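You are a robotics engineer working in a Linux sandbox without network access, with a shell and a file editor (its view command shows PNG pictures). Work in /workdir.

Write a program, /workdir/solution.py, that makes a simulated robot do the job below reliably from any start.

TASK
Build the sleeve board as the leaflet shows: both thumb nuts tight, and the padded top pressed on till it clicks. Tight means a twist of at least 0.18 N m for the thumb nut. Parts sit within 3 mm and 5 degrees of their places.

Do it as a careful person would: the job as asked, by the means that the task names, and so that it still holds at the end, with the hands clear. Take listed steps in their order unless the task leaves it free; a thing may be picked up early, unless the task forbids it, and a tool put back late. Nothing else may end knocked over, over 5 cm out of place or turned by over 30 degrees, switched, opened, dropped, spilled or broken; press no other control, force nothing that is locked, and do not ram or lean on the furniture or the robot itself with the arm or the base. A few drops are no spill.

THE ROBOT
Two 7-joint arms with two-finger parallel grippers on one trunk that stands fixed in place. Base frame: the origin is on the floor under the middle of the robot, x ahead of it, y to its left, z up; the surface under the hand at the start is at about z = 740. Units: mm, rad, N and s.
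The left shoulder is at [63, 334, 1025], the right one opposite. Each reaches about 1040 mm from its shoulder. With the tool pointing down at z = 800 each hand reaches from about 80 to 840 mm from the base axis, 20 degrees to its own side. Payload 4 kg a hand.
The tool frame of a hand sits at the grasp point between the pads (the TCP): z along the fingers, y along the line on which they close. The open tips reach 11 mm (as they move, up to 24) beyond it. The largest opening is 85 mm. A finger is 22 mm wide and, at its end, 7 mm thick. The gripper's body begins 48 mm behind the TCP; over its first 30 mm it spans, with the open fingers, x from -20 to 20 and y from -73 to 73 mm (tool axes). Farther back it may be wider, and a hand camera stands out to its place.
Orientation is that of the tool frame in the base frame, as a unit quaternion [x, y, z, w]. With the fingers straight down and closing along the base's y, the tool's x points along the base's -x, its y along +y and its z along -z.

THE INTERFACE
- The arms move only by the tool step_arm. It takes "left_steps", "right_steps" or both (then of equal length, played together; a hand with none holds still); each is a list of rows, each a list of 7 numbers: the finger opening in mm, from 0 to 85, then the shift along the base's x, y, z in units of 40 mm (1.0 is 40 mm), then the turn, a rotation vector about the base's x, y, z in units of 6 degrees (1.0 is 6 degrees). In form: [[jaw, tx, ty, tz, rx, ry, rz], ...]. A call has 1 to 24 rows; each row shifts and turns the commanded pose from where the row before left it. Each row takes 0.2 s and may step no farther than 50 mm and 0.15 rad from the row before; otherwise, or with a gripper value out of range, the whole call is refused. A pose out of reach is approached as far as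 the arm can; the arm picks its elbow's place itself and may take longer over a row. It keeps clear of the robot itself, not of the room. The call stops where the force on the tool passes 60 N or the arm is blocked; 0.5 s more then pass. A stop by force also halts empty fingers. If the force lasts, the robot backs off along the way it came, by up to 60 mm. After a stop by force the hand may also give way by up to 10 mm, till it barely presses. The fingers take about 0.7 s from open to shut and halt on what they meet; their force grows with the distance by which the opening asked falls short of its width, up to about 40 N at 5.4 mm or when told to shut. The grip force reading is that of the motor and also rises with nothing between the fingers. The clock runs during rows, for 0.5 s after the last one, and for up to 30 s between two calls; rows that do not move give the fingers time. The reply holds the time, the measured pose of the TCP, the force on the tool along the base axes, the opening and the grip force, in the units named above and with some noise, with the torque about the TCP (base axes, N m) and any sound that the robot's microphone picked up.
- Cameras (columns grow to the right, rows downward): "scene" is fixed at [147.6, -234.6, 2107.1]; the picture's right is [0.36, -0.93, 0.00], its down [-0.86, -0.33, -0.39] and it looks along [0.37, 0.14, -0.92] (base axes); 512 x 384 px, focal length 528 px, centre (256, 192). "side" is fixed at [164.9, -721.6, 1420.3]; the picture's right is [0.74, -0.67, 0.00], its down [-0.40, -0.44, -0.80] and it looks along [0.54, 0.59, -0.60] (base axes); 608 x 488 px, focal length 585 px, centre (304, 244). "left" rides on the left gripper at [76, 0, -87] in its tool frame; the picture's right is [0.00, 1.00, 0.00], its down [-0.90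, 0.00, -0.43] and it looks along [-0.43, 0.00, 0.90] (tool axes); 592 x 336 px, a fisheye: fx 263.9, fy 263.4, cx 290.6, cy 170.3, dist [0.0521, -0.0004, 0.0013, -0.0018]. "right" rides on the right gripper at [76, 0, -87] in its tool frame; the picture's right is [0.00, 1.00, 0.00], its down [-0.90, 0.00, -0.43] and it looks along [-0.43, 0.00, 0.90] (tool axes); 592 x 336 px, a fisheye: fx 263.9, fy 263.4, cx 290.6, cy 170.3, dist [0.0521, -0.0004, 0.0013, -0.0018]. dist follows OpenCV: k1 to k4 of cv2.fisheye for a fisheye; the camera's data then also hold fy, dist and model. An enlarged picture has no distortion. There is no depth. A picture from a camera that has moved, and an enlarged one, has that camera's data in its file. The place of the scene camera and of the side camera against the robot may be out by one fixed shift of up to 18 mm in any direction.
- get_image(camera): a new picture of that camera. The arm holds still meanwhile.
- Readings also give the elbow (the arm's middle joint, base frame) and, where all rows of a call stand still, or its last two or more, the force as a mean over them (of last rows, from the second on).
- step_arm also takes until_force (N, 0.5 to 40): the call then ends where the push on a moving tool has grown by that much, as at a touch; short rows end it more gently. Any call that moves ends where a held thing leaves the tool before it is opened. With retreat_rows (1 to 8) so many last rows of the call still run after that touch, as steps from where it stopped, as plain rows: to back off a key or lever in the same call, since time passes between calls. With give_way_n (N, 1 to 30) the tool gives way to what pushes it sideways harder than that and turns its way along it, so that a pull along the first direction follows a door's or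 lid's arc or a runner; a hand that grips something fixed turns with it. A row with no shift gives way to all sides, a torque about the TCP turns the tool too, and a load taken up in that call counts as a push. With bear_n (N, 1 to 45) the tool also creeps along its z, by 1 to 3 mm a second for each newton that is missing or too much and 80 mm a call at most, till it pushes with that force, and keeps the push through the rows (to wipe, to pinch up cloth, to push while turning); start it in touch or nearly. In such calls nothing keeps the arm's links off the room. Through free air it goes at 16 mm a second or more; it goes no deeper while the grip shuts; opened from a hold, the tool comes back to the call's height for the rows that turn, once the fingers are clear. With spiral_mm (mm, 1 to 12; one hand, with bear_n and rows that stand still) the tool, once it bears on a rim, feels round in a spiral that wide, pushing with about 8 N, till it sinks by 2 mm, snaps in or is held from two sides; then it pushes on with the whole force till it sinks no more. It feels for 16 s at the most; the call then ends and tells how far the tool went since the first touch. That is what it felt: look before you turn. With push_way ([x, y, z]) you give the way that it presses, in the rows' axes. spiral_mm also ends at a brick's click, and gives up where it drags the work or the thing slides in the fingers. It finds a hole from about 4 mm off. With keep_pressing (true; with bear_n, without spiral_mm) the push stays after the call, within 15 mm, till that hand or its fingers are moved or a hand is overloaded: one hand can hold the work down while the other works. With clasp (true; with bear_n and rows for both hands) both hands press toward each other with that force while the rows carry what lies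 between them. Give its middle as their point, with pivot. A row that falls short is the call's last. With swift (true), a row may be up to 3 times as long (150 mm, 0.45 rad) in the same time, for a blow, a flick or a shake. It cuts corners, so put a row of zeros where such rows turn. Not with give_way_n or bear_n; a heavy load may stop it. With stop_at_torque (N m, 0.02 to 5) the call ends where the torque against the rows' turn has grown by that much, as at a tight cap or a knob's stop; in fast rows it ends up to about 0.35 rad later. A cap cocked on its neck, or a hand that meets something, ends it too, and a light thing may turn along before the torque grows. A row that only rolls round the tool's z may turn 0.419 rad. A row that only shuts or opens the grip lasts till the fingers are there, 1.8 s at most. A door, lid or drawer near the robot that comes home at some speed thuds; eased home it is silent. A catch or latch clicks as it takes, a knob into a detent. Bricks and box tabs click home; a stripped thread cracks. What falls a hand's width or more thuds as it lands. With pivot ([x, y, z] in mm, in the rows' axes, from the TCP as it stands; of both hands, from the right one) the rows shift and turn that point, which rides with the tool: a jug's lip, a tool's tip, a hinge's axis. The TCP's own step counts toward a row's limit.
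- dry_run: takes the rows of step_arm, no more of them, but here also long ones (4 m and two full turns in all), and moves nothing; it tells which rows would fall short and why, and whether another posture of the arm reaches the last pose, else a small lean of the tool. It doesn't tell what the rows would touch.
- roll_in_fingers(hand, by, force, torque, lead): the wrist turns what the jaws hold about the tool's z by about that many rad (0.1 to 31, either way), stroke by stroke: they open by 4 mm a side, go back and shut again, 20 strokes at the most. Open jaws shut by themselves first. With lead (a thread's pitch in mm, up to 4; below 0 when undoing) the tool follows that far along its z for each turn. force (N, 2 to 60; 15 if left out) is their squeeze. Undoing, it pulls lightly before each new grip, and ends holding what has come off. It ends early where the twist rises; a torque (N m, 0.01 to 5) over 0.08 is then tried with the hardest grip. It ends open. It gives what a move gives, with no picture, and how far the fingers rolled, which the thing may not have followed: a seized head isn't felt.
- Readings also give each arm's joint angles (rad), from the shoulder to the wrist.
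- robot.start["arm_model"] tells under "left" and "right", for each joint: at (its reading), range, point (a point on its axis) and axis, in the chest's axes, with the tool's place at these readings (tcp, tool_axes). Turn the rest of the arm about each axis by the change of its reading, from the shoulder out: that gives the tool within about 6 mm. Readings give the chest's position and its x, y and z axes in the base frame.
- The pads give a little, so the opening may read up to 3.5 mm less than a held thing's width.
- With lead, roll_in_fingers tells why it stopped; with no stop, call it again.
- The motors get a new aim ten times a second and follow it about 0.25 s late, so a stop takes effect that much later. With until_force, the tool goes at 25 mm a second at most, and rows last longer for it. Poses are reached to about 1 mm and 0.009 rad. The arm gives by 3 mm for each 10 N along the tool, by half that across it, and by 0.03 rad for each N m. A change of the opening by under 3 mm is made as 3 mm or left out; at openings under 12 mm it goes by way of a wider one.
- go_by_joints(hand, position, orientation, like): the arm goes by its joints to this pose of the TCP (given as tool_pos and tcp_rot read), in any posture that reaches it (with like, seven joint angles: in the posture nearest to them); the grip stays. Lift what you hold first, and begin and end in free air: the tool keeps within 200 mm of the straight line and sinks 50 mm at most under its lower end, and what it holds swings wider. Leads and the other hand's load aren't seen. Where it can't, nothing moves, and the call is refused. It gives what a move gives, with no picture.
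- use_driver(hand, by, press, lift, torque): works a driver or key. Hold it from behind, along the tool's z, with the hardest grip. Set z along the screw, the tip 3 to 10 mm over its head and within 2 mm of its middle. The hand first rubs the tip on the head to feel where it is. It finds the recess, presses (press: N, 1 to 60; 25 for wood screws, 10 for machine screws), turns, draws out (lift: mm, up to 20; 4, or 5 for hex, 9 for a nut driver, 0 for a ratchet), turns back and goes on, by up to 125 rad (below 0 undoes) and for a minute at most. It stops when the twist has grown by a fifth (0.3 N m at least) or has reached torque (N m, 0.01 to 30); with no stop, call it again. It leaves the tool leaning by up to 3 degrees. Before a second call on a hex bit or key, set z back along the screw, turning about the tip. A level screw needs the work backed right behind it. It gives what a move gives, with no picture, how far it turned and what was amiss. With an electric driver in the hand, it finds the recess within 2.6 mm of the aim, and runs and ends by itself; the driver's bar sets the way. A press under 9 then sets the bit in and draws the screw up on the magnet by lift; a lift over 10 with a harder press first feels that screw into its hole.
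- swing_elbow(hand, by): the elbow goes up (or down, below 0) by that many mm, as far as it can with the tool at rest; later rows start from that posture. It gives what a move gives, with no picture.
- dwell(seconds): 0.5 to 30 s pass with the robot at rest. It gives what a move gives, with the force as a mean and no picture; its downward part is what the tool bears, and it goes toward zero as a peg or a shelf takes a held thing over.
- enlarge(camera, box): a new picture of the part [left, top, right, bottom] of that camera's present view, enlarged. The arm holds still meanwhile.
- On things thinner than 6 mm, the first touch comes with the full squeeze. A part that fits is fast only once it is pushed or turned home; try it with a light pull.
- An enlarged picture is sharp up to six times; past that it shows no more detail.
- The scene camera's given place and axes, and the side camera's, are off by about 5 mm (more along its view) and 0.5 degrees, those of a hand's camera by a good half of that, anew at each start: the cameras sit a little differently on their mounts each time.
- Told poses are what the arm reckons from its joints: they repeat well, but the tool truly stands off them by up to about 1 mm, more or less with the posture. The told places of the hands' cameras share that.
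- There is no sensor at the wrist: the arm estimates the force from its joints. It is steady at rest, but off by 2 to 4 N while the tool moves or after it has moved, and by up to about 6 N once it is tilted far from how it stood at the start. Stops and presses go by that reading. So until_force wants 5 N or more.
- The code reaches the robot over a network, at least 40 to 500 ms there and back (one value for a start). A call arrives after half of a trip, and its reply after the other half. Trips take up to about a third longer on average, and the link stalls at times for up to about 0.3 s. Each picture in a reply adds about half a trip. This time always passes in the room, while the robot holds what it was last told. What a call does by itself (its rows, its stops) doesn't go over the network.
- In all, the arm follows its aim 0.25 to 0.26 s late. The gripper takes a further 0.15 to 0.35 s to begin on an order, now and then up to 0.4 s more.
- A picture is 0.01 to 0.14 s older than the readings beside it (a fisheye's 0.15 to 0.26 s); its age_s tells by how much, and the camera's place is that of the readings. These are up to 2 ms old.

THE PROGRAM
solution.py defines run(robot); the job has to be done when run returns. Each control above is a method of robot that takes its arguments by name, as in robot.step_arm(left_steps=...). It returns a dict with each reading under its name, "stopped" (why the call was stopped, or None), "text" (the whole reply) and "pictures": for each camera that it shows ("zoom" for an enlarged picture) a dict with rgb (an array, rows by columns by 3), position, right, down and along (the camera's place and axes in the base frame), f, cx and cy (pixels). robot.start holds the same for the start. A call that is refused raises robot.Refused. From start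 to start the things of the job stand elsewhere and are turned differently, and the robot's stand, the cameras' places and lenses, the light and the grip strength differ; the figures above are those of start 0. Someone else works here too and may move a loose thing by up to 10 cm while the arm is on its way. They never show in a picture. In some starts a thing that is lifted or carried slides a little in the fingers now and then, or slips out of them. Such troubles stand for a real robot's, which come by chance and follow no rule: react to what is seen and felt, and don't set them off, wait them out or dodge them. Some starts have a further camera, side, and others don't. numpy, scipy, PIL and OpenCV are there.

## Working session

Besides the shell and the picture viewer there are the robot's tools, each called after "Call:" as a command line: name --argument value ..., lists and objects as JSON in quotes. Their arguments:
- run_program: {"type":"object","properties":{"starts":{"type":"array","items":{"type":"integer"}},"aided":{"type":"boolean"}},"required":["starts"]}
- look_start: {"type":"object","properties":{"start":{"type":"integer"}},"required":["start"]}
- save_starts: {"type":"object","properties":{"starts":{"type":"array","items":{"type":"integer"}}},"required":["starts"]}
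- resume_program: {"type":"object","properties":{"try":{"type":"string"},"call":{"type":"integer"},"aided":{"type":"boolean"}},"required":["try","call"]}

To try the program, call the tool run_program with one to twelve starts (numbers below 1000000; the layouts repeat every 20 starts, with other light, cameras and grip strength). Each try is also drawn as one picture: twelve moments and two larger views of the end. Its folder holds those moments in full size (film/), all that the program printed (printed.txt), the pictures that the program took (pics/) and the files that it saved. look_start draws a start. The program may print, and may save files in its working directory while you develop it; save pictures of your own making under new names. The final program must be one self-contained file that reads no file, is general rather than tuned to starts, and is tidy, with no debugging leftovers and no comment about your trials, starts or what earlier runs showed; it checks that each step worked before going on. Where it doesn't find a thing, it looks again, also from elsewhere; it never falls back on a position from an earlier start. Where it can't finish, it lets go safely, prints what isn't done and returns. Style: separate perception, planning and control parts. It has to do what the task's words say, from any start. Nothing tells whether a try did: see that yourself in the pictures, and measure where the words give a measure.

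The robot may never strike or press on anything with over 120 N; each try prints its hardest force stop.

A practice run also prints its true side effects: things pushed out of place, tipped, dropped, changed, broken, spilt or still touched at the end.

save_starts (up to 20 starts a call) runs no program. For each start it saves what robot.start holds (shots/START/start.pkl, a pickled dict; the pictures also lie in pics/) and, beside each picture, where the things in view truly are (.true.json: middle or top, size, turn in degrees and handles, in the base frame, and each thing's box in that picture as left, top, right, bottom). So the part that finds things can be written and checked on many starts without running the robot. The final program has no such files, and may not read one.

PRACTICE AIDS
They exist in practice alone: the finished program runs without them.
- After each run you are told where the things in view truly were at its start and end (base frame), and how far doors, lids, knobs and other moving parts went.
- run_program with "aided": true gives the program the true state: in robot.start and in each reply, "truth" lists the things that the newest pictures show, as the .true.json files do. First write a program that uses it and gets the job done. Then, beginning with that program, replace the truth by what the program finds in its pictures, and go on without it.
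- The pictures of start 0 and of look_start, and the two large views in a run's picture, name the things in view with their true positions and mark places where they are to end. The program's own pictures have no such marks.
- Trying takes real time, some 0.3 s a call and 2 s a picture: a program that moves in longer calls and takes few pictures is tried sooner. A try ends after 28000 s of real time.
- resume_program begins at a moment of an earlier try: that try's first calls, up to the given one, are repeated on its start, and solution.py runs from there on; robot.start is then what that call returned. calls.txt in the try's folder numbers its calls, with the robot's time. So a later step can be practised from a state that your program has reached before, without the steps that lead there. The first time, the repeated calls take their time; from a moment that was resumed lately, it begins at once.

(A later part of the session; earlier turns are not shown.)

```bash
cd /workdir && cat src/e_hand.py; cat my/trace.py my/x_torque.py my/build.sh
```

```text
# ======================================================================================
# Control
# ======================================================================================


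class Trouble(Exception):
    """A step went wrong in a way that another attempt may mend."""


class Hand:
    """One arm with its gripper and camera."""

    def __init__(self, robot, side):
        self.robot, self.side = robot, side
        self.reading = robot.start
        self.reach = Reach(self._shoulder())
        self.aim = self.pose
        self.jaw = min(self.width, 85.0)
        self.parked = False
        self.load, self.held = None, None       # the shape in the fingers, and its pose in the hand
        self.sounds = []
        first = robot.start["pictures"][side]
        self.lens = {key: value for key, value in first.items() if key != "rgb"}
        self.picture_size = first["rgb"].shape[1::-1]
        self.camera_in_hand = self.pose.inverse() @ View(first).told
        self.mount = None
        self.table_colour = None

    def _shoulder(self):
        start = self.robot.start
        joints = np.array(start["arm_model"][self.side]["point"], float)
        chest = Pose(start["chest position"], np.transpose(start["chest axes"]))
        return chest.point([joints[0, 0], joints[0, 1], joints[1, 2]])

    # ----- readings

    @property
    def pose(self):
        axes = Rotation.from_quat(self.reading[self.side + "_tcp_rot"]).as_matrix()
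        return Pose(self.reading[self.side + "_tool_pos"], axes @ TOOL_IN_HAND)

    @property
    def width(self):
        return self.reading[self.side + "_width"]

    @property
    def part(self):
        """The pose of what the hand holds."""
        return self.pose @ self.held

    @property
    def clear_z(self):
        """The height at which the hand and its load pass over everything."""
        below = 0.0 if self.load is None else self.load.height + PEG_LENGTH * (self.load is TOP) - self.held.at[2]
        return CLEAR_Z + max(below, fingertip_depth(0))

    def _wound_yaw(self):
        """The hand's yaw, counted so that it tells how far the last joint is wound."""
        model = self.robot.start["arm_model"][self.side]
        sense = -np.sign(np.dot(model["axis"][6], model["tool_axes"][2]))
        rough = self.reach.easy_yaw(self.pose.at) + sense * self.reading[self.side + "_joint angles"][6]
        return rough + wrap(hand_yaw(self.aim) - rough)

    # ----- motion

    def _rows(self, goals, speed):
        """Rows from the aim through the goals, turning the way that the wrist allows."""
        rows, wound = [], self._wound_yaw()
        for goal in goals:
            easy, start = self.reach.easy_yaw(goal.at), self.aim
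            spin = easy + wrap(hand_yaw(goal) - easy) - wound
            if abs(wrap(spin)) < 0.2:
                spin = wrap(spin)
            wound += spin
            rest = turn_between(start.axes, turn(-spin * UP) @ goal.axes)
            count = max(np.linalg.norm(goal.at - start.at) / speed, (abs(spin) + np.linalg.norm(rest)) / 0.14)
            count = max(int(np.ceil(count)), 1)
            shares = np.ones(count) if count < 3 else np.r_[0.5, np.ones(count - 1), 0.5]
            for share in np.cumsum(shares) / count:
                aim = Pose(start.at + share * (goal.at - start.at),
                           turn(share * spin * UP) @ turn(share * rest) @ start.axes)
                rows.append(self._row(aim.at - self.aim.at, turn_between(self.aim.axes, aim.axes)))
                self.aim = aim
        return rows

    def _row(self, shift=np.zeros(3), rotation=np.zeros(3)):
        return [float(v) for v in (self.jaw, *(shift / 40.0), *(np.degrees(rotation) / 6.0))]

    def _take(self, reply):
        """Notes a reply, and raises Trouble if the load has left the fingers."""
        self.reading, self.parked = reply, False
        self.sounds += [value for key, value in reply.items() if "sound" in key or "heard" in key]
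        if reply["stopped"] or np.linalg.norm(self.pose.at - self.aim.at) > 3.0:
            self.aim = self.pose
        if self.load is not None and (self.width < 10 or "left the" in str(reply["stopped"])):
            lost, self.load = self.load, None
            raise Trouble(f"the {lost.name} slipped out of the fingers")
        return reply["stopped"]

    def play(self, rows, **options):
        """Runs the rows. Returns why they were stopped, or None."""
        for first in range(0, len(rows), 24):
            reply = self.robot.step_arm(**{self.side + "_steps": rows[first:first + 24]}, **options)
            if reply["stopped"]:
                break
        return self._take(reply)

    def move(self, *goals, speed=35.0, settle=False):
        """Goes through the goals in free air; `speed` is in mm a row."""
        stopped = self.play(self._rows(goals, speed) + [self._row()] * (2 if settle else 0))
        if stopped:
            raise Trouble(f"the {self.side} hand was stopped: {stopped}")
        if np.linalg.norm(self.pose.at - goals[-1].at) > 5.0:
            raise Trouble(f"the {self.side} hand fell short")

    def rise(self, z):
        if self.aim.at[2] < z - 2.0:
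            self.move(*self.reach.way_up(self.aim, z), speed=25.0)

    def travel(self, goal, jaw=None):
        """Goes to a goal that lies in free air, over everything on the way, and comes to rest."""
        self.rise(self.clear_z)
        if jaw is not None:
            self.jaw = jaw
        above = self.reach.way_up(goal, self.clear_z)[::-1] if goal.at[2] < self.clear_z else []
        self.move(*above, goal, settle=True)

    def park(self):
        """Goes out of the way, and unwinds the arm there if it is in an awkward posture."""
        if self.parked:
            return
        at = REST_PLACE * [1, np.sign(self.reach.shoulder[1]), 1]
        rest = hand_pose(at, self.reach.easy_yaw(at))
        self.rise(self.clear_z)
        self.play(self._rows([rest], 40.0))
        joints = np.array(self.reading[self.side + "_joint angles"])
        if (np.abs(joints - REST_JOINTS) > [1.0, 0.25, 1.0, 0.3, 0.4, 0.3, 0.6]).any():
            quaternion = Rotation.from_matrix(rest.axes @ TOOL_IN_HAND).as_quat()
            with suppress(self.robot.Refused):
                self._take(self.robot.go_by_joints(hand=self.side, position=at.tolist(),
                                                   orientation=quaternion.tolist(), like=REST_JOINTS.tolist()))
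            self.aim = self.pose
        if np.linalg.norm(self.pose.at - at) > 60.0:
            raise Trouble(f"the {self.side} hand does not get out of the way")
        self.parked = True

    def close_in(self, goal):
        """Comes down on the goal in stages, each of which mends the error that the last one left."""
        self.move(goal.shifted(7.0 * UP), settle=True)
        for height in (3.0, 0.0):
            self.aim = self.pose
            self.move(goal.shifted(height * UP), settle=True)

    def feel(self, *goals, force=7.0, speed=5.0):
        """Goes through the goals till something pushes back with `force`. Tells whether it did."""
        return bool(self.play(self._rows(goals, speed), until_force=force))

    def descend(self, goal):
        """Lowers the open hand to the goal, ready for things in its way."""
        self.aim = self.pose
        way = self.reach.way_up(goal, self.aim.at[2])[::-1]
        self.move(way[0])
        if self.feel(*way[1:], goal) and self.pose.at[2] > goal.at[2] + 3.0:
            raise Trouble(f"the {self.side} hand met something on its way down")

    def spiral(self, radius, force):
        """Feels round for the hole with the load bearing down."""
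        self.play([self._row()] * 2, bear_n=force, spiral_mm=radius, push_way=[0.0, 0.0, -1.0])
        self.aim = self.pose

    def roll(self, angle, torque):
        """Screws in what lies between the fingers. Returns why that ended early, or None."""
        reply = self.robot.roll_in_fingers(hand=self.side, by=angle, force=15, torque=torque, lead=PITCH)
        stopped = self._take(reply)
        self.aim, self.jaw = self.pose, self.width
        return stopped

    # ----- the gripper

    def set_jaw(self, opening):
        self.jaw = opening
        self.play([self._row()])

    def grip(self, shape, pose, width):
        """Shuts the fingers on the part at this pose, and checks by their width that they have it."""
        opening = self.jaw
        self.set_jaw(0.0)
        if not width - 4.0 < self.width < width + 2.5:
            self.set_jaw(opening)
            raise Trouble(f"the fingers did not shut on the {shape.name}")
        self.load, self.held = shape, self.pose.inverse() @ pose
        self.held.at[1] = 0.0

    def release(self):
        self.load = None
        self.set_jaw(min(self.width + 15.0, 85.0))

    # ----- pictures

    def _view(self, picture):
        blockers = [(self.pose, *box) for box in gripper_boxes(self.width)]
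        return View(picture, self.mount, self.table_colour, blockers)

    def overview(self):
        view = self._view(self.robot.get_image(camera=self.side)["pictures"][self.side])
        view.hues(view.camera.point(UP))
        self.table_colour = view.table_colour
        return view

    def close_up(self, points, margin):
        """An enlarged picture that holds these points, with `margin` mm round them."""
        camera = self.pose @ self.camera_in_hand
        whole = View(dict(self.lens, rgb=np.zeros((1, 1, 3)), position=camera.at, right=camera.axes[:, 0],
                          down=camera.axes[:, 1], along=camera.axes[:, 2]), self.mount)
        points = np.atleast_2d(points)
        pixels = np.clip(whole.project(points), 0, self.picture_size)
        pad = margin * np.array([[whole.scale(point)] for point in points])
        low, high = (pixels - pad).min(0), (pixels + pad).max(0)
        middle, half = (low + high) / 2, np.maximum((high - low) / 2, 45)
        box = np.clip([middle - half, middle + half], 0, self.picture_size).ravel()
        reply = self.robot.enlarge(camera=self.side, box=[int(v) for v in box])
        return self._view(reply["pictures"]["zoom"])

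    def calibrate(self, marks, z):
        """Finds how the camera sits by looking at the (shape, top) marks from three sides."""
        tops = np.array([top for _, top in marks])
        middle, side = tops.mean(0), np.sign(self.reach.shoulder[1])
        sightings = []
        for spin, rise in ((side * np.pi / 2, 40.0), (0.0, 0.0), (-side * np.pi / 2, 0.0)):
            pose = hand_pose(np.r_[middle[:2], z + rise], self.reach.easy_yaw(middle) + spin)
            self.travel(self.reach.nearest(pose), jaw=85.0)
            view = self.close_up(tops, 28.0)
            for number, (shape, top) in enumerate(marks):
                found, quality = measure_upright(view, shape, top, 11.0)
                if quality > 0.55:
                    sightings.append((view.told, number, view.camera.local(found.at)))
        counts = np.bincount([number for _, number, _ in sightings], minlength=len(marks))
        if np.sum(counts == 3) < 2:
            raise Trouble(f"the {self.side} camera lost sight of its marks")
        mount, places, misses = solve_mount(sightings, tops[:, 2])
        if np.median(misses) > 0.5:
            raise Trouble(f"the {self.side} camera's views of its marks disagree")
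        self.mount = mount
        return [(shape, place) for (shape, _), place, count in zip(marks, places, counts) if count]


# ---- dev tracing
import pickle as _pk, time as _time, sys as _sys
_LOG=[]; _JOB=[None]
def _stack():
    f=_sys._getframe(2); o=[]
    while f:
        if type(f.f_locals.get('self')).__name__=='Job' and f.f_code.co_name not in('attempt','build','<genexpr>'): o.append(f.f_code.co_name)
        f=f.f_back
    return '<'.join(o[:2])
class _Traced:
    def __init__(s,r): s._r=r; s.start=r.start; s.Refused=r.Refused; s.n=0; s.last=r.start; s.tag=''; s.tt={}
    def __getattr__(s,name):
        f=getattr(s._r,name)
        def g(**kw):
            t0=_time.time(); r=f(**kw); s.n+=1; dt=_time.time()-t0; s.tt[name]=s.tt.get(name,0)+dt; tag=_stack()
            if 'time' in r:
                s.last=r
                h=kw.get('hand') or ('left' if 'left_steps' in kw else 'right' if 'right_steps' in kw else getattr(s,'h','left')); s.h=h
                o=' '.join(f'{k[:5]}={v}' for k,v in kw.items() if not k.endswith('_steps') and k!='hand')
                extra={k:v for k,v in r.items() if k not in s.start and 'joints allow' not in k and k!='truth' and 'mean force' not in k and not k.startswith('stopped')}
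                st=str(r['stopped'] or '').replace('the force on the tool changed by as much as was asked','TOUCH').split('; the commanded')[0]
                print(f"  #{s.n} {r['time']} ({dt:.0f}s) {tag} {name[:4]} {h[0]} {o} {r[h+'_tool_pos']} F{r[h+'_ft_force']} Tz{r[h+'_wrist_torque'][2]} w{r[h+'_width']} j{r[h+'_joint angles'][6]:.2f}",extra or '',st)
            for c,p in r.get('pictures',{}).items():
                q=dict(p); q['rgb']=cv2.imencode('.png',p['rgb'])[1]; J=_JOB[0]; H=getattr(J,kw.get('camera',''),None) if kw.get('camera') in('left','right') else None
                pp=lambda x:None if x is None else (x.at.copy(),x.axes.copy())
                _LOG.append(dict(n=s.n,tag=tag,cam=kw.get('camera'),pic=q,read={k:v for k,v in s.last.items() if k not in('pictures','arm_model','truth')},
                    truth=r.get('truth'),mount=pp(H.mount) if H else None,held=pp(H.held) if H and H.load else None,load=H.load.name if H and H.load else None,tc=H.table_colour if H else None,base=pp(J.base)))
                print(f"  #{s.n} pic {kw.get('camera')} ({dt:.0f}s) {tag}")
            return r
        return g
def _fmt(x):
    if isinstance(x,Pose): return f'{x.at} r{np.round(np.degrees(Rotation.from_matrix(x.axes).as_rotvec()),2)}'
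    if isinstance(x,(Round,Board)): return x.name
    if isinstance(x,(tuple,list)): return '('+' '.join(_fmt(y) for y in x)+')'
    if isinstance(x,float): return '%.2f'%x
    return str(x).replace('\n','') if isinstance(x,(np.ndarray,str,int,bool,np.bool_,type(None))) else ''
_depth=[0]
def _watch(name):
    f=globals()[name]
    def g(*a,**k):
        _depth[0]+=1
        try: r=f(*a,**k)
        finally: _depth[0]-=1
        if _depth[0]==0: print('     =',name,[x.name for x in a if isinstance(x,(Round,Board))],_fmt(r))
        return r
    globals()[name]=g
for _n in _WATCH if '_WATCH' in globals() else 'refine measure_upright measure_board measure_held identify spot_board spot_small_parts solve_mount plan_base_move free_room follow_cloth'.split():
    if _n in globals(): _watch(_n)
_init=Job.__init__
def _i(s,r): _JOB[0]=s; _init(s,r)
Job.__init__=_i
_run=run
def run(robot):
    _so=_sys.stdout; _sys.stdout=open('trace.txt','w',buffering=1)
    try: _run2(robot)
    finally:
        _sys.stdout.close(); _sys.stdout=_so
        print(''.join(l[:160].rstrip()+'\n' for l in open('trace.txt') if not l.startswith('  ')),end='')
def _run2(robot):
    np.set_printoptions(precision=2,suppress=True,linewidth=2000)
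    T=_Traced(robot); t0=_time.time()
    try: _run(T)
    finally:
        _pk.dump(_LOG,open('log.pkl','wb')); print('real',round(_time.time()-t0),{k:round(v) for k,v in T.tt.items()})


# ---- dev experiment: torque profile after tightening the outer nut
_tighten=Job.tighten
def _t2(s,k):
    _tighten(s,k)
    if k==1:
        h=s.left; tip=s.bolt(k); y=h.reach.easy_yaw(tip)
        h.travel(hand_pose(np.r_[tip[:2],h.clear_z],y),jaw=42)
        p,q=measure_upright(h.close_up(tip,25),NUT,np.r_[tip[:2],NUT_Z],5)
        h.descend(hand_pose(np.r_[p.at[:2],876],y)); h.set_jaw(0); h.play([h._row()]*3); h.overview()
        for i in range(12):
            h.play([h._row(rotation=np.array([0,0,-0.006 if i<8 else -0.015]))]+[h._row()]*2); print('     yaw',round(wrap(hand_yaw(h.pose)-y),4),h.reading['left_wrist_torque'])
        h.overview(); h.aim=h.pose; h.set_jaw(42); h.play([h._row()]*3)
Job.tighten=_t2
#!/bin/sh
# usage: build.sh [extra dev files]; "final" builds without tracing
cd /workdir
if [ "$1" = final ]; then cat src/[a-f]_*.py > solution.py; else cat src/[a-f]_*.py "$@" my/trace.py > solution.py; fi
python3 -c "import solution" && python3 -m pyflakes solution.py 2>/dev/null; rm -rf __pycache__
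```

```bash
cd /workdir && cat src/f_job.py
```

```text
class Job:
    """The steps of the leaflet. The left hand sets the small parts and the right one the boards."""

    ATTEMPTS = 6
    GRIP_X = 13.0           # the boards balance here
    TWIST = 0.3             # N m
    PUSH = 40.0             # N

    def __init__(self, robot):
        self.robot = robot
        self.left, self.right = Hand(robot, "left"), Hand(robot, "right")
        self.base = None        # its pose, with x towards the outer bolt
        self.loose = []         # the (shape, top) of the small parts last seen lying loose

    def steps(self):
        bolts = list(enumerate(("middle", "outer")))
        return ([("finding the small parts", self.survey), ("finding the base", self.prepare_base)]
                + [(f"the post on the {name} bolt", partial(self.fit_round, POST, k)) for k, name in bolts]
                + [("the arm", partial(self.fit_board, ARM))]
                + [(f"the washer on the {name} bolt", partial(self.fit_round, WASHER, k)) for k, name in bolts]
                + [step for k, name in bolts for step in (
                    (f"the nut on the {name} bolt", partial(self.fit_round, NUT, k)),
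                    (f"tightening the nut on the {name} bolt", partial(self.tighten, k)))]
                + [("the padded top", partial(self.fit_board, TOP)),
                   ("pressing the padded top home", self.press_top)])

    def build(self):
        """Does the steps in their order. Returns the names of those that are not done."""
        steps = self.steps()
        for number, (name, step) in enumerate(steps):
            if not any(self.attempt(name, step) for _ in range(self.ATTEMPTS)):
                return [name for name, _ in steps[number:]]
        return []

    def attempt(self, name, step):
        try:
            step()
            return True
        except (Trouble, self.robot.Refused) as trouble:
            print(f"{name}: {trouble}")
            for hand in (self.left, self.right):
                hand.aim = hand.pose
            return False

    def leave(self):
        for hand in (self.left, self.right):
            self.attempt(f"clearing the {hand.side} hand", hand.park)

    def use(self, hand):
        """The hand, with the other one out of its way."""
        (self.right if hand is self.left else self.left).park()
        return hand

    def bolt(self, k):
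        return self.base.along(BOLTS_ON_BASE[k], BOLT_Z)

    def scene(self):
        self.left.park()
        self.right.park()
        return View(self.robot.get_image(camera="scene")["pictures"]["scene"])

    # ----- finding things

    def survey(self):
        hand = self.use(self.left)
        hand.park()
        for station in ([640, 350], [600, 150], [600, 520]):
            self.look_for_small_parts(hand, station)
            if len(self.loose) >= 4:
                self.loose = hand.calibrate(self.loose, CLEAR_Z + 25)
                return
        raise Trouble("too few of them are in sight")

    def look_for_small_parts(self, hand, station):
        middle, half = np.r_[station, TRAY_Z], np.array([230.0, 200.0])
        hand.travel(hand.reach.survey_pose(middle, 1080.0), jaw=85.0)
        if hand.table_colour is None:
            hand.overview()
        view = hand.close_up(level_grid(middle, half, 50.0).reshape(-1, 3), 10.0)
        found = spot_small_parts(view, middle, half)
        if self.base is not None:
            seats = view.project(np.array([self.base.along(x, z) for x in BOLTS_ON_BASE
                                           for z in (POST_Z, WASHER_Z, NUT_Z)]))
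            found = [(shape, top) for shape, top in found
                     if np.linalg.norm(seats - view.project(top), axis=1).min() > 12 * view.scale(top)]
        self.loose = found + [part for part in self.loose if (np.abs(part[1] - middle)[:2] > half).any()]

    def find_board(self, hand, shape, z):
        """Finds a board, first roughly and then from above with this hand."""
        guess, score = spot_board(self.scene(), shape, z, self.base)
        places = [guess.at] if score > 0.3 else []
        places += [np.array([600.0, y, z]) for y in (0.0, -330.0, 330.0)]
        ahead = 0.0 if hand.load else 40.0
        for place in places:
            hand.travel(hand.reach.survey_pose(place, ahead=ahead), jaw=None if hand.load else 85.0)
            guess, score = spot_board(hand.overview(), shape, z, self.base)
            if score < 0.3:
                continue
            if np.linalg.norm((guess.at - place)[:2]) > 70:
                hand.travel(hand.reach.survey_pose(guess.at, ahead=ahead))
            ends = guess.point([[-shape.length / 2, 0, 0], [shape.length / 2, 0, 0]])
            pose, quality = measure_board(hand.close_up(ends, 45.0), shape, guess)
            if quality > 0.5:
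                return pose
        raise Trouble(f"the {shape.name} is not in sight")

    def find_base(self):
        """Finds the base, and tells its ends apart by where the middle bolt stands."""
        hand = self.use(self.left)
        outline = self.find_board(hand, BASE, BASE_Z)
        view = hand.close_up(outline.along(0, BOLT_Z), 45.0)
        options = [(measure_upright(view, mark, base.along(BOLTS_ON_BASE[0], z), 5.0, 0.3)[1], base)
                   for base in (outline, outline.moved(np.r_[0, 0, 0, np.pi * UP]))
                   for mark, z in ((BOLT, BOLT_Z), (NUT, NUT_Z))]
        quality, base = max(options, key=lambda option: option[0])
        if quality < 0.5:
            raise Trouble("the base's bolts are not in sight")
        self.base = base

    def prepare_base(self):
        """Finds the base, and draws it nearer by its middle bolt if the hands need that."""
        hand = self.use(self.left)
        for _ in range(3):
            self.find_base()
            if is_workable(self.base, self.left.reach, self.right.reach):
                return
            twist = plan_base_move(self.base, free_room(self.scene(), self.base), self.left.reach, self.right.reach)
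            if twist is None:
                raise Trouble("there is no room to draw it within reach")
            tip = self.bolt(0)
            yaw = hand.reach.easy_yaw(tip)
            hand.travel(hand.reach.nearest(hand_pose(np.r_[tip[:2], hand.clear_z], yaw)), jaw=30.0)
            found, quality = measure_upright(hand.close_up(tip, 20.0), BOLT, tip, 6.0, 0.3)
            if quality < 0.5:
                continue
            grip = hand_pose(np.r_[found.at[:2], BOLT_Z - 32.0], yaw)
            hand.descend(grip)
            hand.set_jaw(0.0)
            hand.feel(grip.moved(twist), force=20.0)
            hand.set_jaw(30.0)
        raise Trouble("it does not come within reach")

    # ----- posts, washers and nuts

    def seek_round(self, hand, shape):
        """Yields places where such a part may lie: known ones first, then from a look round."""
        for station in (None, [640, 350], [560, 60], [400, 330], [560, -200]):
            if station:
                self.look_for_small_parts(hand, station)
            for part in [part for part in self.loose if part[0] is shape]:
                self.loose = [other for other in self.loose if other is not part]
                yield part[1]

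    def fetch_round(self, hand, shape):
        for guess in self.seek_round(hand, shape):
            yaw = hand.reach.easy_yaw(guess)
            hand.travel(hand.reach.nearest(hand_pose(np.r_[guess[:2], hand.clear_z], yaw)), 2 * shape.radius + 15)
            kind, part, quality = identify(hand.close_up(guess, shape.radius + 15), guess, 9.0)
            if quality > 0.6 and kind is shape:
                break
            if quality > 0.6:
                self.loose.append((kind, part.at))
        else:
            raise Trouble(f"no loose {shape.name} is in sight")
        foot = part.at[2] - shape.height
        tips_z = {POST: foot + 45.0, WASHER: foot - 4.5, NUT: foot + 1.3}[shape]
        grip = hand.reach.grip(part.at - min(shape.height / 2, 6.0) * UP, yaw, tips_z, 2 * shape.radius)
        if grip is None:
            raise Trouble(f"the {shape.name} lies out of reach")
        hand.descend(grip)
        part, quality = measure_upright(hand.close_up(part.at, shape.radius + 10), shape, part.at, 4.0, 0.5)
        if quality < 0.45:
            raise Trouble(f"the {shape.name} has been moved")
        hand.grip(shape, Pose.level(part.at, yaw), 2 * shape.radius)

    def sight_bolt(self, hand, k):
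        """Holds the load beside the bolt and measures both. Returns the bolt's tip."""
        shape = hand.load
        for _ in range(2):
            tip = self.bolt(k)
            top = tip + (shape.height + 10.0) * UP
            yaw = hand.reach.carrying_yaw(top, hand.held)
            hand.travel(hand.reach.nearest(Pose.level(top + 25.0 * direction(yaw), yaw) @ hand.held.inverse()))
            view = hand.close_up([hand.part.at, hand.part.point(-shape.height * UP), tip], shape.radius + 6)
            held, quality = measure_held(view, shape, hand.pose, hand.held)
            if quality > 0.55:
                hand.held = held
            found, quality = measure_upright(view, BOLT, tip, 6.0, 0.3)
            if quality > 0.55:
                return np.r_[found.at[:2], BOLT_Z]
            self.find_base()
        raise Trouble("the bolt is not where the base puts it")

    def fit_round(self, shape, k):
        hand = self.use(self.left)
        if hand.load is None:
            self.fetch_round(hand, shape)
        tip = self.sight_bolt(hand, k)
        yaw = hand.reach.carrying_yaw(tip + (shape.height + 10.0) * UP, hand.held)
        self.lower(hand, Pose.level(tip, yaw).at_height(SEATED_Z[shape]), BOLT_Z + shape.height, 6.0)
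        hand.release()
        if shape is not NUT:
            self.check_seated(hand, shape, k)

    def lower(self, hand, seat, entry_z, depth):
        """Lowers the load to its seat. It enters at the height `entry_z` and has to go in by `depth`."""
        def hand_at(z):
            return seat.at_height(z) @ hand.held.inverse()

        hand.close_in(hand_at(entry_z + 2.5))
        hand.feel(hand_at(seat.at[2] - 2.0), speed=3.0)
        if hand.part.at[2] > entry_z - depth:
            hand.spiral(4.0, 10.0)
            if hand.part.at[2] > entry_z - min(depth, 1.5):
                raise Trouble(f"the {hand.load.name} does not go on")
            hand.feel(hand.aim.shifted((seat.at[2] - 2.0 - hand.part.at[2]) * UP), speed=3.0)
            if hand.part.at[2] > entry_z - depth:
                raise Trouble(f"the {hand.load.name} sticks")

    def check_seated(self, hand, shape, k):
        hand.rise(hand.clear_z)
        hand.move(hand.aim, settle=True)
        tip = self.bolt(k)
        top = np.r_[tip[:2], SEATED_Z[shape]]
        view = hand.close_up([tip, top], shape.radius + 12)
        part, quality = measure_upright(view, shape, top, 7.0)
        if quality < 0.5:
            raise Trouble(f"the {shape.name} is not on its seat")

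    def tighten(self, k):
        hand = self.use(self.left)
        for _ in range(6):
            if hand.roll(31.0, 0.08):
                break
        for _ in range(8):
            if hand.roll(0.8, self.TWIST):
                break
        else:
            raise Trouble("the nut does not get tight")
        self.check_seated(hand, NUT, k)

    # ----- the arm and the padded top

    def fetch_board(self, hand, shape):
        part = self.find_board(hand, shape, LYING_Z[shape])
        width = shape.width_at(self.GRIP_X + 11.0)
        foot = part.at[2] - shape.height
        tips_z = foot - 4.5 if shape is ARM else foot + 3.0
        grip = hand.reach.grip(part.point([self.GRIP_X, 0, -shape.height / 2]), part.yaw, tips_z, width)
        if grip is None:
            raise Trouble(f"the {shape.name} lies out of reach")
        hand.travel(hand.reach.way_up(grip, hand.clear_z)[-1], jaw=width + 17.0)
        view = hand.close_up(part.point([[-90, 0, 0], [150, 0, 0]]), 40.0)
        free = freedom(x=1.0 if shape is ARM else 0.0, y=2.0, z=0.3, yaw=0.005, axes=part.axes)
        if refine(view, shape, part, free)[1] < 0.4:
            raise Trouble(f"the {shape.name} has been moved")
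        hand.descend(grip)
        hand.grip(shape, part, width)
        self.measure_held_board(hand)
        hand.rise(hand.clear_z)
        back = max(hand.aim.at[0] - 590.0, 0.0)
        hand.move(hand.aim.shifted(back * direction(part.yaw) * -np.sign(np.cos(part.yaw))))

    def measure_held_board(self, hand):
        view = hand.close_up(hand.part.point([[-75, 0, 0], [80, 0, 0]]), 32.0)
        if hand.load is ARM:
            held, quality = measure_held(view, ARM, hand.pose, hand.held)
        else:
            part, quality = refine(view, TOP, hand.part, freedom(y=0.5, yaw=0.01, axes=hand.pose.axes))
            held = hand.pose.inverse() @ part
        if quality > 0.5:
            hand.held = held

    def sight_seat(self, hand):
        """Holds the board beside its place and measures what it goes on. Returns its seat."""
        shape = hand.load
        mark, stations, z = (BOLT, BOLT_HOLES, BOLT_Z) if shape is ARM else (PEG_HOLE, PEG_HOLES, ARM_Z)
        for _ in range(2):
            seat = pose_through([self.bolt(0), self.bolt(1)], BOLT_HOLES, SEATED_Z[shape])
            aside = -65.0 * np.sign(np.sin(hand.reach.heading(seat.at) - seat.yaw))
            found = []
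            for x in stations:
                guess = seat.along(x, z)
                pose = seat.shifted(seat.axes @ [x + 20.0, aside, 0]) @ hand.held.inverse()
                hand.travel(hand.reach.nearest(pose.at_height(hand.clear_z + 15.0)))
                place, quality = measure_upright(hand.close_up(guess, 22.0), mark, guess, 7.0, 0.3)
                if quality < 0.55:
                    break
                found.append(place.at)
            if len(found) == 2 and abs(np.linalg.norm(found[1] - found[0]) - abs(stations[1] - stations[0])) < 3:
                return pose_through(found, stations, SEATED_Z[shape])
            self.find_base()
            self.use(hand)
        raise Trouble(f"the {mark.name}s are not where the base puts them")

    def fit_board(self, shape):
        hand = self.use(self.right)
        if hand.mount is None:
            marks = [(BOLT, self.bolt(k)) for k in (0, 1)]
            hand.calibrate(marks + [(POST, np.r_[tip[:2], POST_Z]) for _, tip in marks], CLEAR_Z + 35)
        if hand.load is None:
            self.fetch_board(hand, shape)
        seat = self.sight_seat(hand)
        entry_z = BOLT_Z + ARM.height if shape is ARM else TOP_Z + PEG_LENGTH
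        hand.travel(seat.at_height(entry_z + 12.0) @ hand.held.inverse())
        self.measure_held_board(hand)
        self.lower(hand, seat, entry_z, 12.0 if shape is ARM else 2.0)
        if shape is TOP:
            hand.feel(hand.aim.shifted(-25.0 * UP), force=30.0, speed=2.0)
        hand.release()
        hand.travel(hand.reach.survey_pose(seat.at, 1080.0))
        ends = seat.point([[-shape.length / 2, 0, 0], [shape.length / 2, 0, 0]])
        if measure_board(hand.close_up(ends, 45.0), shape, seat)[1] < 0.4:
            raise Trouble(f"the {shape.name} is not on its seat")

    def press_top(self):
        seat = pose_through([self.bolt(0), self.bolt(1)], BOLT_HOLES, TOP_Z)
        for x in PEG_HOLES:
            spot = seat.along(x, TOP_Z)
            hand = self.use(min((self.right, self.left), key=lambda h: max(h.reach.excess(Pose(spot + 45 * UP)), 0)))
            press = hand.reach.grip(spot, hand.reach.easy_yaw(spot), TOP_Z, 0.0)
            hand.travel(press.shifted(14.0 * UP), jaw=0.0)
            hand.feel(press.shifted(-6.0 * UP), speed=2.0)
            hand.feel(hand.aim.shifted(-25.0 * UP), force=self.PUSH, speed=2.0)
            hand.rise(hand.clear_z)


def run(robot):
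    job = Job(robot)
    undone = job.build()
    job.leave()
    print("Not done: " + "; ".join(undone) + "." if undone else "The sleeve board is built.")
```

Call:
run_program --starts '[41,47,51,54,23,25,33,38]'

```text
start 41: the program ran to its end; ended at 314 s after 147 calls; force stops 0; side effects: none; picture: runs/009_start41/film.png
truly, at the start (base frame, mm): sleeve board base middle [580.0, -24.0, 803.0], turned -63.0 degrees; sleeve board arm middle [753.0, -346.0, 767.0], turned 175.0 degrees; wooden post middle [772.0, 324.0, 783.0], turned -87.0 degrees; washer middle [655.0, 318.0, 755.0], turned -87.0 degrees; wooden post middle [776.0, 234.0, 783.0], turned -87.0 degrees; washer middle [659.0, 228.0, 755.0], turned -87.0 degrees; thumb nut middle [710.0, 321.0, 752.0], turned -87.0 degrees; thumb nut middle [714.0, 231.0, 752.0], turned -87.0 degrees; padded top middle [745.0, -439.0, 768.0], turned 175.0 degrees
truly, at the end (base frame, mm): sleeve board base middle [544.0, 14.0, 803.0], turned -70.0 degrees; sleeve board arm middle [543.0, 16.0, 845.0], turned -69.0 degrees; wooden post middle [549.0, 0.0, 797.0], turned -121.0 degrees; washer middle [655.0, 318.0, 755.0], turned -87.0 degrees; wooden post middle [589.0, -109.0, 797.0], turned -118.0 degrees; washer middle [659.0, 228.0, 755.0], turned -87.0 degrees; thumb nut middle [710.0, 321.0, 752.0], turned -87.0 degrees; thumb nut middle [714.0, 231.0, 752.0], turned -87.0 degrees; padded top middle [745.0, -439.0, 768.0], turned 175.0 degrees; small orange t-shirt middle [690.0, 544.0, 775.0], its own corners (two of the hem, then the upper outer ends) [[607.0, 531.0, 747.0], [675.0, 548.0, 745.0], [732.0, 438.0, 745.0], [634.0, 619.0, 745.0]], the middle of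 its top edge [766.0, 515.0, 749.0], 20% lying open
the arm: the arm is not on its seat
the arm: the arm is not in sight
the arm: the arm is not in sight
the arm: the arm is not in sight
the arm: the arm is not in sight
the arm: the arm is not in sight
Not done: the arm; the washer on the middle bolt; the washer on the outer bolt; the nut on the middle bolt; tightening the nut on the middle bolt; the nut on th
real 242 {'step_arm': 191, 'get_image': 14, 'enlarge': 17}

start 47: the program ran to its end; ended at 797 s after 242 calls; force stops 0; side effects: none; picture: runs/009_start47/film.png
truly, at the start (base frame, mm): sleeve board base middle [568.0, 85.0, 803.0], turned -152.0 degrees; sleeve board arm middle [780.0, -190.0, 767.0], turned -165.0 degrees; wooden post middle [632.0, 445.0, 783.0], turned -84.0 degrees; washer middle [516.0, 432.0, 755.0], turned -84.0 degrees; wooden post middle [642.0, 355.0, 783.0], turned -84.0 degrees; washer middle [526.0, 343.0, 755.0], turned -84.0 degrees; thumb nut middle [571.0, 438.0, 752.0], turned -84.0 degrees; thumb nut middle [581.0, 349.0, 752.0], turned -84.0 degrees; padded top middle [803.0, -281.0, 768.0], turned -165.0 degrees; sleeve board parts tray middle [576.0, 393.0, 747.0], turned -84.0 degrees; small orange t-shirt middle [547.0, 687.0, 775.0], its own corners (two of the hem, then the upper outer ends) [[466.0, 662.0, 747.0], [532.0, 688.0, 745.0], [604.0, 589.0, 745.0], [481.0, 753.0, 745.0]], the middle of its top edge [626.0, 669.0, 749.0], 20% lying open
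truly, at the end (base frame, mm): sleeve board base middle [566.0, 84.0, 803.0], turned -152.0 degrees; sleeve board arm middle [568.0, 86.0, 842.0], turned -152.0 degrees; wooden post middle [553.0, 77.0, 797.0], turned -123.0 degrees; washer middle [553.0, 77.0, 850.0], turned -125.0 degrees; wooden post middle [451.0, 23.0, 797.0], turned -124.0 degrees; washer middle [451.0, 24.0, 850.0], turned -122.0 degrees; thumb nut middle [553.0, 77.0, 858.0], turned -139.0 degrees; thumb nut middle [451.0, 24.0, 858.0], turned -144.0 degrees; padded top middle [570.0, 83.0, 863.0], turned -155.0 degrees; small orange t-shirt middle [547.0, 687.0, 775.0], its own corners (two of the hem, then the upper outer ends) [[466.0, 662.0, 747.0], [532.0, 688.0, 745.0], [604.0, 589.0, 745.0], [481.0, 753.0, 745.0]], the middle of its top edge [626.0, 669.0, 749.0], 20% lying open; sleeve board parts tray middle [576.0, 393.0, 747.0], turned -84.0 degrees; ironing tub middle [632.0, 685.0, 780.0], turned -83.0 degrees
pressing the padded top home: the right hand fell short
pressing the padded top home: the right hand fell short
pressing the padded top home: the right hand fell short
pressing the padded top home: the right hand fell short
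pressing the padded top home: the right hand fell short
pressing the padded top home: the right hand fell short
Not done: pressing the padded top home.
real 1028 {'step_arm': 368, 'get_image': 5, 'enlarge': 28, 'roll_in_fingers': 617, 'go_by_joints': 2}

start 51: the program ran to its end; ended at 943 s after 298 calls; force stops 0; side effects: none; picture: runs/009_start51/film.png
truly, at the start (base frame, mm): sleeve board base middle [663.0, -24.0, 803.0], turned -82.0 degrees; sleeve board arm middle [730.0, -309.0, 767.0], turned -177.0 degrees; wooden post middle [683.0, 317.0, 783.0], turned -92.0 degrees; washer middle [566.0, 322.0, 755.0], turned -92.0 degrees; wooden post middle [680.0, 227.0, 783.0], turned -92.0 degrees; washer middle [563.0, 232.0, 755.0], turned -92.0 degrees; thumb nut middle [621.0, 320.0, 752.0], turned -92.0 degrees; thumb nut middle [618.0, 230.0, 752.0], turned -92.0 degrees; padded top middle [734.0, -403.0, 768.0], turned -177.0 degrees; sleeve board parts tray middle [620.0, 275.0, 747.0], turned -92.0 degrees; small orange t-shirt middle [584.0, 576.0, 775.0], its own corners (two of the hem, then the upper outer ends) [[502.0, 555.0, 747.0], [569.0, 578.0, 745.0], [636.0, 475.0, 745.0], [522.0, 646.0, 745.0]], the middle of its top edge [662.0, 554.0, 749.0], 20% lying open; ironing tub middle [669.0, 570.0, 780.0], turned -86.0 degrees
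truly, at the end (base frame, mm): sleeve board base middle [563.0, -13.0, 803.0], turned -96.0 degrees; sleeve board arm middle [564.0, -10.0, 842.0], turned -96.0 degrees; wooden post middle [550.0, -142.0, 797.0], turned -135.0 degrees; washer middle [562.0, -28.0, 850.0], turned -127.0 degrees; wooden post middle [562.0, -28.0, 797.0], turned -117.0 degrees; washer middle [550.0, -142.0, 850.0], turned -119.0 degrees; thumb nut middle [562.0, -28.0, 858.0], turned -140.0 degrees; thumb nut middle [549.0, -142.0, 858.0], turned -142.0 degrees; padded top middle [564.0, -10.0, 857.0], turned -96.0 degrees; small orange t-shirt middle [584.0, 576.0, 775.0], its own corners (two of the hem, then the upper outer ends) [[502.0, 555.0, 747.0], [569.0, 578.0, 745.0], [636.0, 475.0, 745.0], [522.0, 646.0, 745.0]], the middle of its top edge [662.0, 554.0, 749.0], 20% lying open; ironing tub middle [669.0, 570.0, 780.0], turned -86.0 degrees
finding the base: it does not come within reach
pressing the padded top home: the right hand fell short
pressing the padded top home: the right hand fell short
pressing the padded top home: the right hand fell short
pressing the padded top home: the right hand fell short
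pressing the padded top home: the right hand fell short
pressing the padded top home: the right hand fell short
Not done: pressing the padded top home.
real 1135 {'step_arm': 469, 'get_image': 10, 'enlarge': 39, 'roll_in_fingers': 603}

start 54: the program ran to its end; ended at 1080 s after 334 calls; force stops 0; side effects: sb pad is still touched; picture: runs/009_start54/film.png
truly, at the start (base frame, mm): sleeve board base middle [655.0, 20.0, 803.0], turned 128.0 degrees; sleeve board arm middle [736.0, -262.0, 767.0], turned -171.0 degrees; wooden post middle [668.0, 380.0, 783.0], turned -79.0 degrees; washer middle [553.0, 358.0, 755.0], turned -79.0 degrees; wooden post middle [685.0, 292.0, 783.0], turned -79.0 degrees; washer middle [570.0, 270.0, 755.0], turned -79.0 degrees; thumb nut middle [607.0, 369.0, 752.0], turned -79.0 degrees; thumb nut middle [624.0, 280.0, 752.0], turned -79.0 degrees; padded top middle [750.0, -354.0, 768.0], turned -171.0 degrees; sleeve board parts tray middle [616.0, 324.0, 747.0], turned -79.0 degrees; sleeve board tray middle [740.0, -308.0, 750.0], turned -81.0 degrees; small orange t-shirt middle [579.0, 608.0, 775.0], its own corners (two of the hem, then the upper outer ends) [[498.0, 585.0, 747.0], [564.0, 610.0, 745.0], [634.0, 509.0, 745.0], [515.0, 676.0, 745.0]], the middle of its top edge [658.0, 589.0, 749.0], 20% lying open
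truly, at the end (base frame, mm): sleeve board base middle [632.0, 2.0, 803.0], turned 129.0 degrees; sleeve board arm middle [634.0, 1.0, 842.0], turned 129.0 degrees; wooden post middle [622.0, 13.0, 797.0], turned -113.0 degrees; washer middle [623.0, 14.0, 850.0], turned -110.0 degrees; wooden post middle [550.0, 103.0, 797.0], turned -100.0 degrees; washer middle [550.0, 104.0, 850.0], turned -97.0 degrees; thumb nut middle [623.0, 14.0, 858.0], turned -123.0 degrees; thumb nut middle [550.0, 103.0, 858.0], turned -106.0 degrees; padded top middle [351.0, -561.0, 977.0], turned 142.0 degrees; small orange t-shirt middle [579.0, 608.0, 775.0], its own corners (two of the hem, then the upper outer ends) [[498.0, 585.0, 747.0], [564.0, 610.0, 745.0], [634.0, 509.0, 745.0], [515.0, 676.0, 745.0]], the middle of its top edge [658.0, 589.0, 749.0], 20% lying open; ironing tub middle [664.0, 604.0, 780.0], turned -84.0 degrees; sleeve board parts tray middle [616.0, 324.0, 747.0], turned -79.0 degrees
the padded top: the base is not in sight
the padded top: the base is not in sight
the padded top: the base is not in sight
the padded top: the base is not in sight
the padded top: the base is not in sight
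the padded top: the base is not in sight
Not done: the padded top; pressing the padded top home.
real 1305 {'step_arm': 555, 'get_image': 33, 'enlarge': 60, 'roll_in_fingers': 636}

start 23: the program ran to its end; ended at 523 s after 173 calls; force stops 0; side effects: none; picture: runs/009_start23/film.png
truly, at the start (base frame, mm): sleeve board base middle [585.0, -83.0, 803.0], turned -169.0 degrees; sleeve board arm middle [749.0, -298.0, 767.0], turned 176.0 degrees; wooden post middle [744.0, 350.0, 783.0], turned -80.0 degrees; washer middle [629.0, 329.0, 755.0], turned -80.0 degrees; wooden post middle [760.0, 261.0, 783.0], turned -80.0 degrees; washer middle [645.0, 240.0, 755.0], turned -80.0 degrees; thumb nut middle [683.0, 339.0, 752.0], turned -80.0 degrees; thumb nut middle [699.0, 250.0, 752.0], turned -80.0 degrees; padded top middle [743.0, -392.0, 768.0], turned 176.0 degrees; sleeve board parts tray middle [691.0, 294.0, 747.0], turned -80.0 degrees
truly, at the end (base frame, mm): sleeve board base middle [576.0, -80.0, 803.0], turned -169.0 degrees; sleeve board arm middle [578.0, -80.0, 842.0], turned -169.0 degrees; wooden post middle [562.0, -83.0, 797.0], turned -116.0 degrees; washer middle [561.0, -83.0, 850.0], turned -114.0 degrees; wooden post middle [449.0, -104.0, 797.0], turned -121.0 degrees; washer middle [449.0, -104.0, 850.0], turned -120.0 degrees; thumb nut middle [562.0, -83.0, 858.0], turned -124.0 degrees; thumb nut middle [699.0, 250.0, 752.0], turned -80.0 degrees; padded top middle [743.0, -392.0, 768.0], turned 176.0 degrees; small orange t-shirt middle [684.0, 592.0, 775.0], its own corners (two of the hem, then the upper outer ends) [[601.0, 578.0, 747.0], [670.0, 595.0, 745.0], [727.0, 486.0,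 745.0], [628.0, 667.0, 745.0]], the middle of its top edge [760.0, 563.0, 749.0], 20% lying open
tightening the nut on the middle bolt: the thumb nut is not on its seat
tightening the nut on the middle bolt: the thumb nut is not on its seat
tightening the nut on the middle bolt: the thumb nut is not on its seat
tightening the nut on the middle bolt: the thumb nut is not on its seat
tightening the nut on the middle bolt: the thumb nut is not on its seat
tightening the nut on the middle bolt: the thumb nut is not on its seat
Not done: tightening the nut on the middle bolt; the nut on the outer bolt; tightening the nut on the outer bolt; the padded top; pressing the padded top home.
real 692 {'step_arm': 267, 'get_image': 3, 'enlarge': 25, 'roll_in_fingers': 390}

start 25: the program ran to its end; ended at 1007 s after 301 calls; force stops 0; side effects: none; picture: runs/009_start25/film.png
truly, at the start (base frame, mm): sleeve board base middle [573.0, 51.0, 803.0], turned -16.0 degrees; sleeve board arm middle [794.0, -268.0, 767.0], turned -175.0 degrees; wooden post middle [716.0, 352.0, 783.0], turned -92.0 degrees; washer middle [599.0, 356.0, 755.0], turned -92.0 degrees; wooden post middle [713.0, 262.0, 783.0], turned -92.0 degrees; washer middle [596.0, 266.0, 755.0], turned -92.0 degrees; thumb nut middle [654.0, 354.0, 752.0], turned -92.0 degrees; thumb nut middle [651.0, 264.0, 752.0], turned -92.0 degrees; padded top middle [802.0, -361.0, 768.0], turned -175.0 degrees; sleeve board parts tray middle [653.0, 309.0, 747.0], turned -92.0 degrees; small orange t-shirt middle [656.0, 623.0, 775.0], its own corners (two of the hem, then the upper outer ends) [[573.0, 607.0, 747.0], [641.0, 626.0, 745.0], [702.0, 519.0, 745.0], [598.0, 696.0, 745.0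]], the middle of its top edge [733.0, 596.0, 749.0], 20% lying open; sleeve board tray middle [795.0, -315.0, 750.0], turned -85.0 degrees; ironing tub middle [740.0, 611.0, 780.0], turned -90.0 degrees
truly, at the end (base frame, mm): sleeve board base middle [541.0, 57.0, 803.0], turned -16.0 degrees; sleeve board arm middle [539.0, 58.0, 842.0], turned -16.0 degrees; wooden post middle [556.0, 53.0, 797.0], turned -124.0 degrees; washer middle [556.0, 53.0, 850.0], turned -128.0 degrees; wooden post middle [666.0, 22.0, 797.0], turned -113.0 degrees; washer middle [666.0, 22.0, 850.0], turned -110.0 degrees; thumb nut middle [555.0, 53.0, 858.0], turned -141.0 degrees; thumb nut middle [666.0, 22.0, 858.0], turned -127.0 degrees; padded top middle [539.0, 58.0, 857.0], turned -16.0 degrees; small orange t-shirt middle [656.0, 623.0, 775.0], its own corners (two of the hem, then the upper outer ends) [[573.0, 607.0, 747.0], [641.0, 626.0, 745.0], [702.0, 519.0, 745.0], [598.0, 696.0, 745.0]], the middle of its top edge [733.0, 596.0, 749.0], 20% lying open
the padded top: the peg holes are not where the base puts them
pressing the padded top home: the right hand fell short
pressing the padded top home: the right hand fell short
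pressing the padded top home: the right hand fell short
pressing the padded top home: the right hand fell short
pressing the padded top home: the right hand fell short
pressing the padded top home: the right hand fell short
Not done: pressing the padded top home.
real 1267 {'step_arm': 531, 'get_image': 12, 'enlarge': 46, 'roll_in_fingers': 665}

start 33: the program ran to its end; ended at 421 s after 200 calls; force stops 0; side effects: none; picture: runs/009_start33/film.png
truly, at the start (base frame, mm): sleeve board base middle [665.0, -2.0, 803.0], turned 112.0 degrees; sleeve board arm middle [691.0, -289.0, 767.0], turned -170.0 degrees; wooden post middle [649.0, 397.0, 783.0], turned -85.0 degrees; washer middle [532.0, 386.0, 755.0], turned -85.0 degrees; wooden post middle [657.0, 307.0, 783.0], turned -85.0 degrees; washer middle [540.0, 297.0, 755.0], turned -85.0 degrees; thumb nut middle [587.0, 391.0, 752.0], turned -85.0 degrees; thumb nut middle [595.0, 302.0, 752.0], turned -85.0 degrees; padded top middle [707.0, -382.0, 768.0], turned -170.0 degrees; sleeve board parts tray middle [591.0, 346.0, 747.0], turned -85.0 degrees; small orange t-shirt middle [570.0, 610.0, 775.0], its own corners (two of the hem, then the upper outer ends) [[488.0, 590.0, 747.0], [555.0, 613.0, 745.0], [621.0, 509.0, 745.0], [509.0, 681.0, 745.0]], the middle of its top edge [648.0, 588.0, 749.0], 20% lying open; ironing tub middle [655.0, 603.0, 780.0], turned -87.0 degrees; small orange t-shirt middle [743.0, 607.0, 775.0], its own corners (two of the hem, then the upper outer ends) [[714.0, 596.0, 746.0], [741.0, 589.0, 745.0], [812.0, 526.0, 745.0], [724.0, 706.0, 746.0]], the middle of its top edge [784.0, 638.0, 746.0], 20% lying open
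truly, at the end (base frame, mm): sleeve board base middle [645.0, -10.0, 803.0], turned 113.0 degrees; sleeve board arm middle [645.0, -14.0, 842.0], turned 112.0 degrees; wooden post middle [595.0, 109.0, 797.0], turned -115.0 degrees; washer middle [641.0, -11.0, 850.0], turned -155.0 degrees; wooden post middle [640.0, 3.0, 797.0], turned -110.0 degrees; washer middle [639.0, 3.0, 853.0], turned -102.0 degrees; thumb nut middle [587.0, 391.0, 752.0], turned -85.0 degrees; thumb nut middle [595.0, 302.0, 752.0], turned -85.0 degrees; padded top middle [707.0, -382.0, 768.0], turned -170.0 degrees; small orange t-shirt middle [570.0, 610.0, 775.0], its own corners (two of the hem, then the upper outer ends) [[488.0, 590.0, 747.0], [555.0, 613.0, 745.0], [621.0, 509.0, 745.0], [509.0, 681.0, 745.0]], the middle of its top edge [648.0, 588.0, 749.0], 20% lying open; ironing tub middle [655.0, 603.0, 780.0], turned -87.0 degrees; sleeve board parts tray middle [591.0, 346.0, 747.0], turned -85.0 degrees
the washer on the middle bolt: the washer is not on its seat
the washer on the middle bolt: the washer is not on its seat
the washer on the middle bolt: no loose washer is in sight
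the washer on the middle bolt: no loose washer is in sight
the washer on the middle bolt: no loose washer is in sight
the washer on the middle bolt: no loose washer is in sight
Not done: the washer on the middle bolt; the washer on the outer bolt; the nut on the middle bolt; tightening the nut on the middle bolt; the nut on the outer b
real 374 {'step_arm': 307, 'get_image': 6, 'enlarge': 40}

start 38: the program ran to its end; ended at 377 s after 181 calls; force stops 0; side effects: none; picture: runs/009_start38/film.png
truly, at the start (base frame, mm): sleeve board base middle [548.0, 20.0, 803.0], turned 73.0 degrees; sleeve board arm middle [799.0, -276.0, 767.0], turned -178.0 degrees; wooden post middle [652.0, 384.0, 783.0], turned -90.0 degrees; washer middle [535.0, 385.0, 755.0], turned -90.0 degrees; wooden post middle [651.0, 294.0, 783.0], turned -90.0 degrees; washer middle [534.0, 295.0, 755.0], turned -90.0 degrees; thumb nut middle [590.0, 385.0, 752.0], turned -90.0 degrees; thumb nut middle [589.0, 295.0, 752.0], turned -90.0 degrees; padded top middle [802.0, -370.0, 768.0], turned -178.0 degrees; sleeve board parts tray middle [590.0, 340.0, 747.0], turned -90.0 degrees; sleeve board tray middle [798.0, -323.0, 750.0], turned -88.0 degrees; small orange t-shirt middle [559.0, 603.0, 775.0], its own corners (two of the hem, then the upper outer ends) [[478.0, 579.0, 747.0], [544.0, 605.0, 745.0], [616.0, 505.0, 745.0], [493.0, 670.0, 745.0]], the middle of its top edge [638.0, 586.0, 749.0], 20% lying open
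truly, at the end (base frame, mm): sleeve board base middle [543.0, 17.0, 803.0], turned 70.0 degrees; sleeve board arm middle [542.0, 16.0, 842.0], turned 69.0 degrees; wooden post middle [549.0, 31.0, 797.0], turned -131.0 degrees; washer middle [548.0, 32.0, 850.0], turned -138.0 degrees; wooden post middle [589.0, 139.0, 797.0], turned -103.0 degrees; washer middle [588.0, 139.0, 850.0], turned -100.0 degrees; thumb nut middle [590.0, 385.0, 752.0], turned -90.0 degrees; thumb nut middle [589.0, 295.0, 752.0], turned -90.0 degrees; padded top middle [802.0, -370.0, 768.0], turned -178.0 degrees; small orange t-shirt middle [559.0, 603.0, 775.0], its own corners (two of the hem, then the upper outer ends) [[478.0, 579.0, 747.0], [544.0, 605.0, 745.0], [616.0, 505.0, 745.0], [493.0, 670.0, 745.0]], the middle of its top edge [638.0, 586.0, 749.0], 20% lying open; ironing tub middle [644.0, 601.0, 780.0], turned -83.0 degrees; sleeve board parts tray middle [590.0, 340.0, 747.0], turned -90.0 degrees; small orange t-shirt middle [731.0, 610.0, 775.0], its own corners (two of the hem, then the upper outer ends) [[703.0, 598.0, 746.0], [731.0, 592.0, 745.0], [806.0, 533.0, 745.0], [706.0, 708.0, 746.0]], the middle of its top edge [771.0, 644.0, 746.0], 20% lying open
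the washer on the outer bolt: the washer is not on its seat
the washer on the outer bolt: no loose washer is in sight
the washer on the outer bolt: no loose washer is in sight
the washer on the outer bolt: no loose washer is in sight
the washer on the outer bolt: no loose washer is in sight
the washer on the outer bolt: no loose washer is in sight
Not done: the washer on the outer bolt; the nut on the middle bolt; tightening the nut on the middle bolt; the nut on the outer bolt; tightening the nut on the
real 402 {'step_arm': 339, 'get_image': 3, 'enlarge': 38}
```

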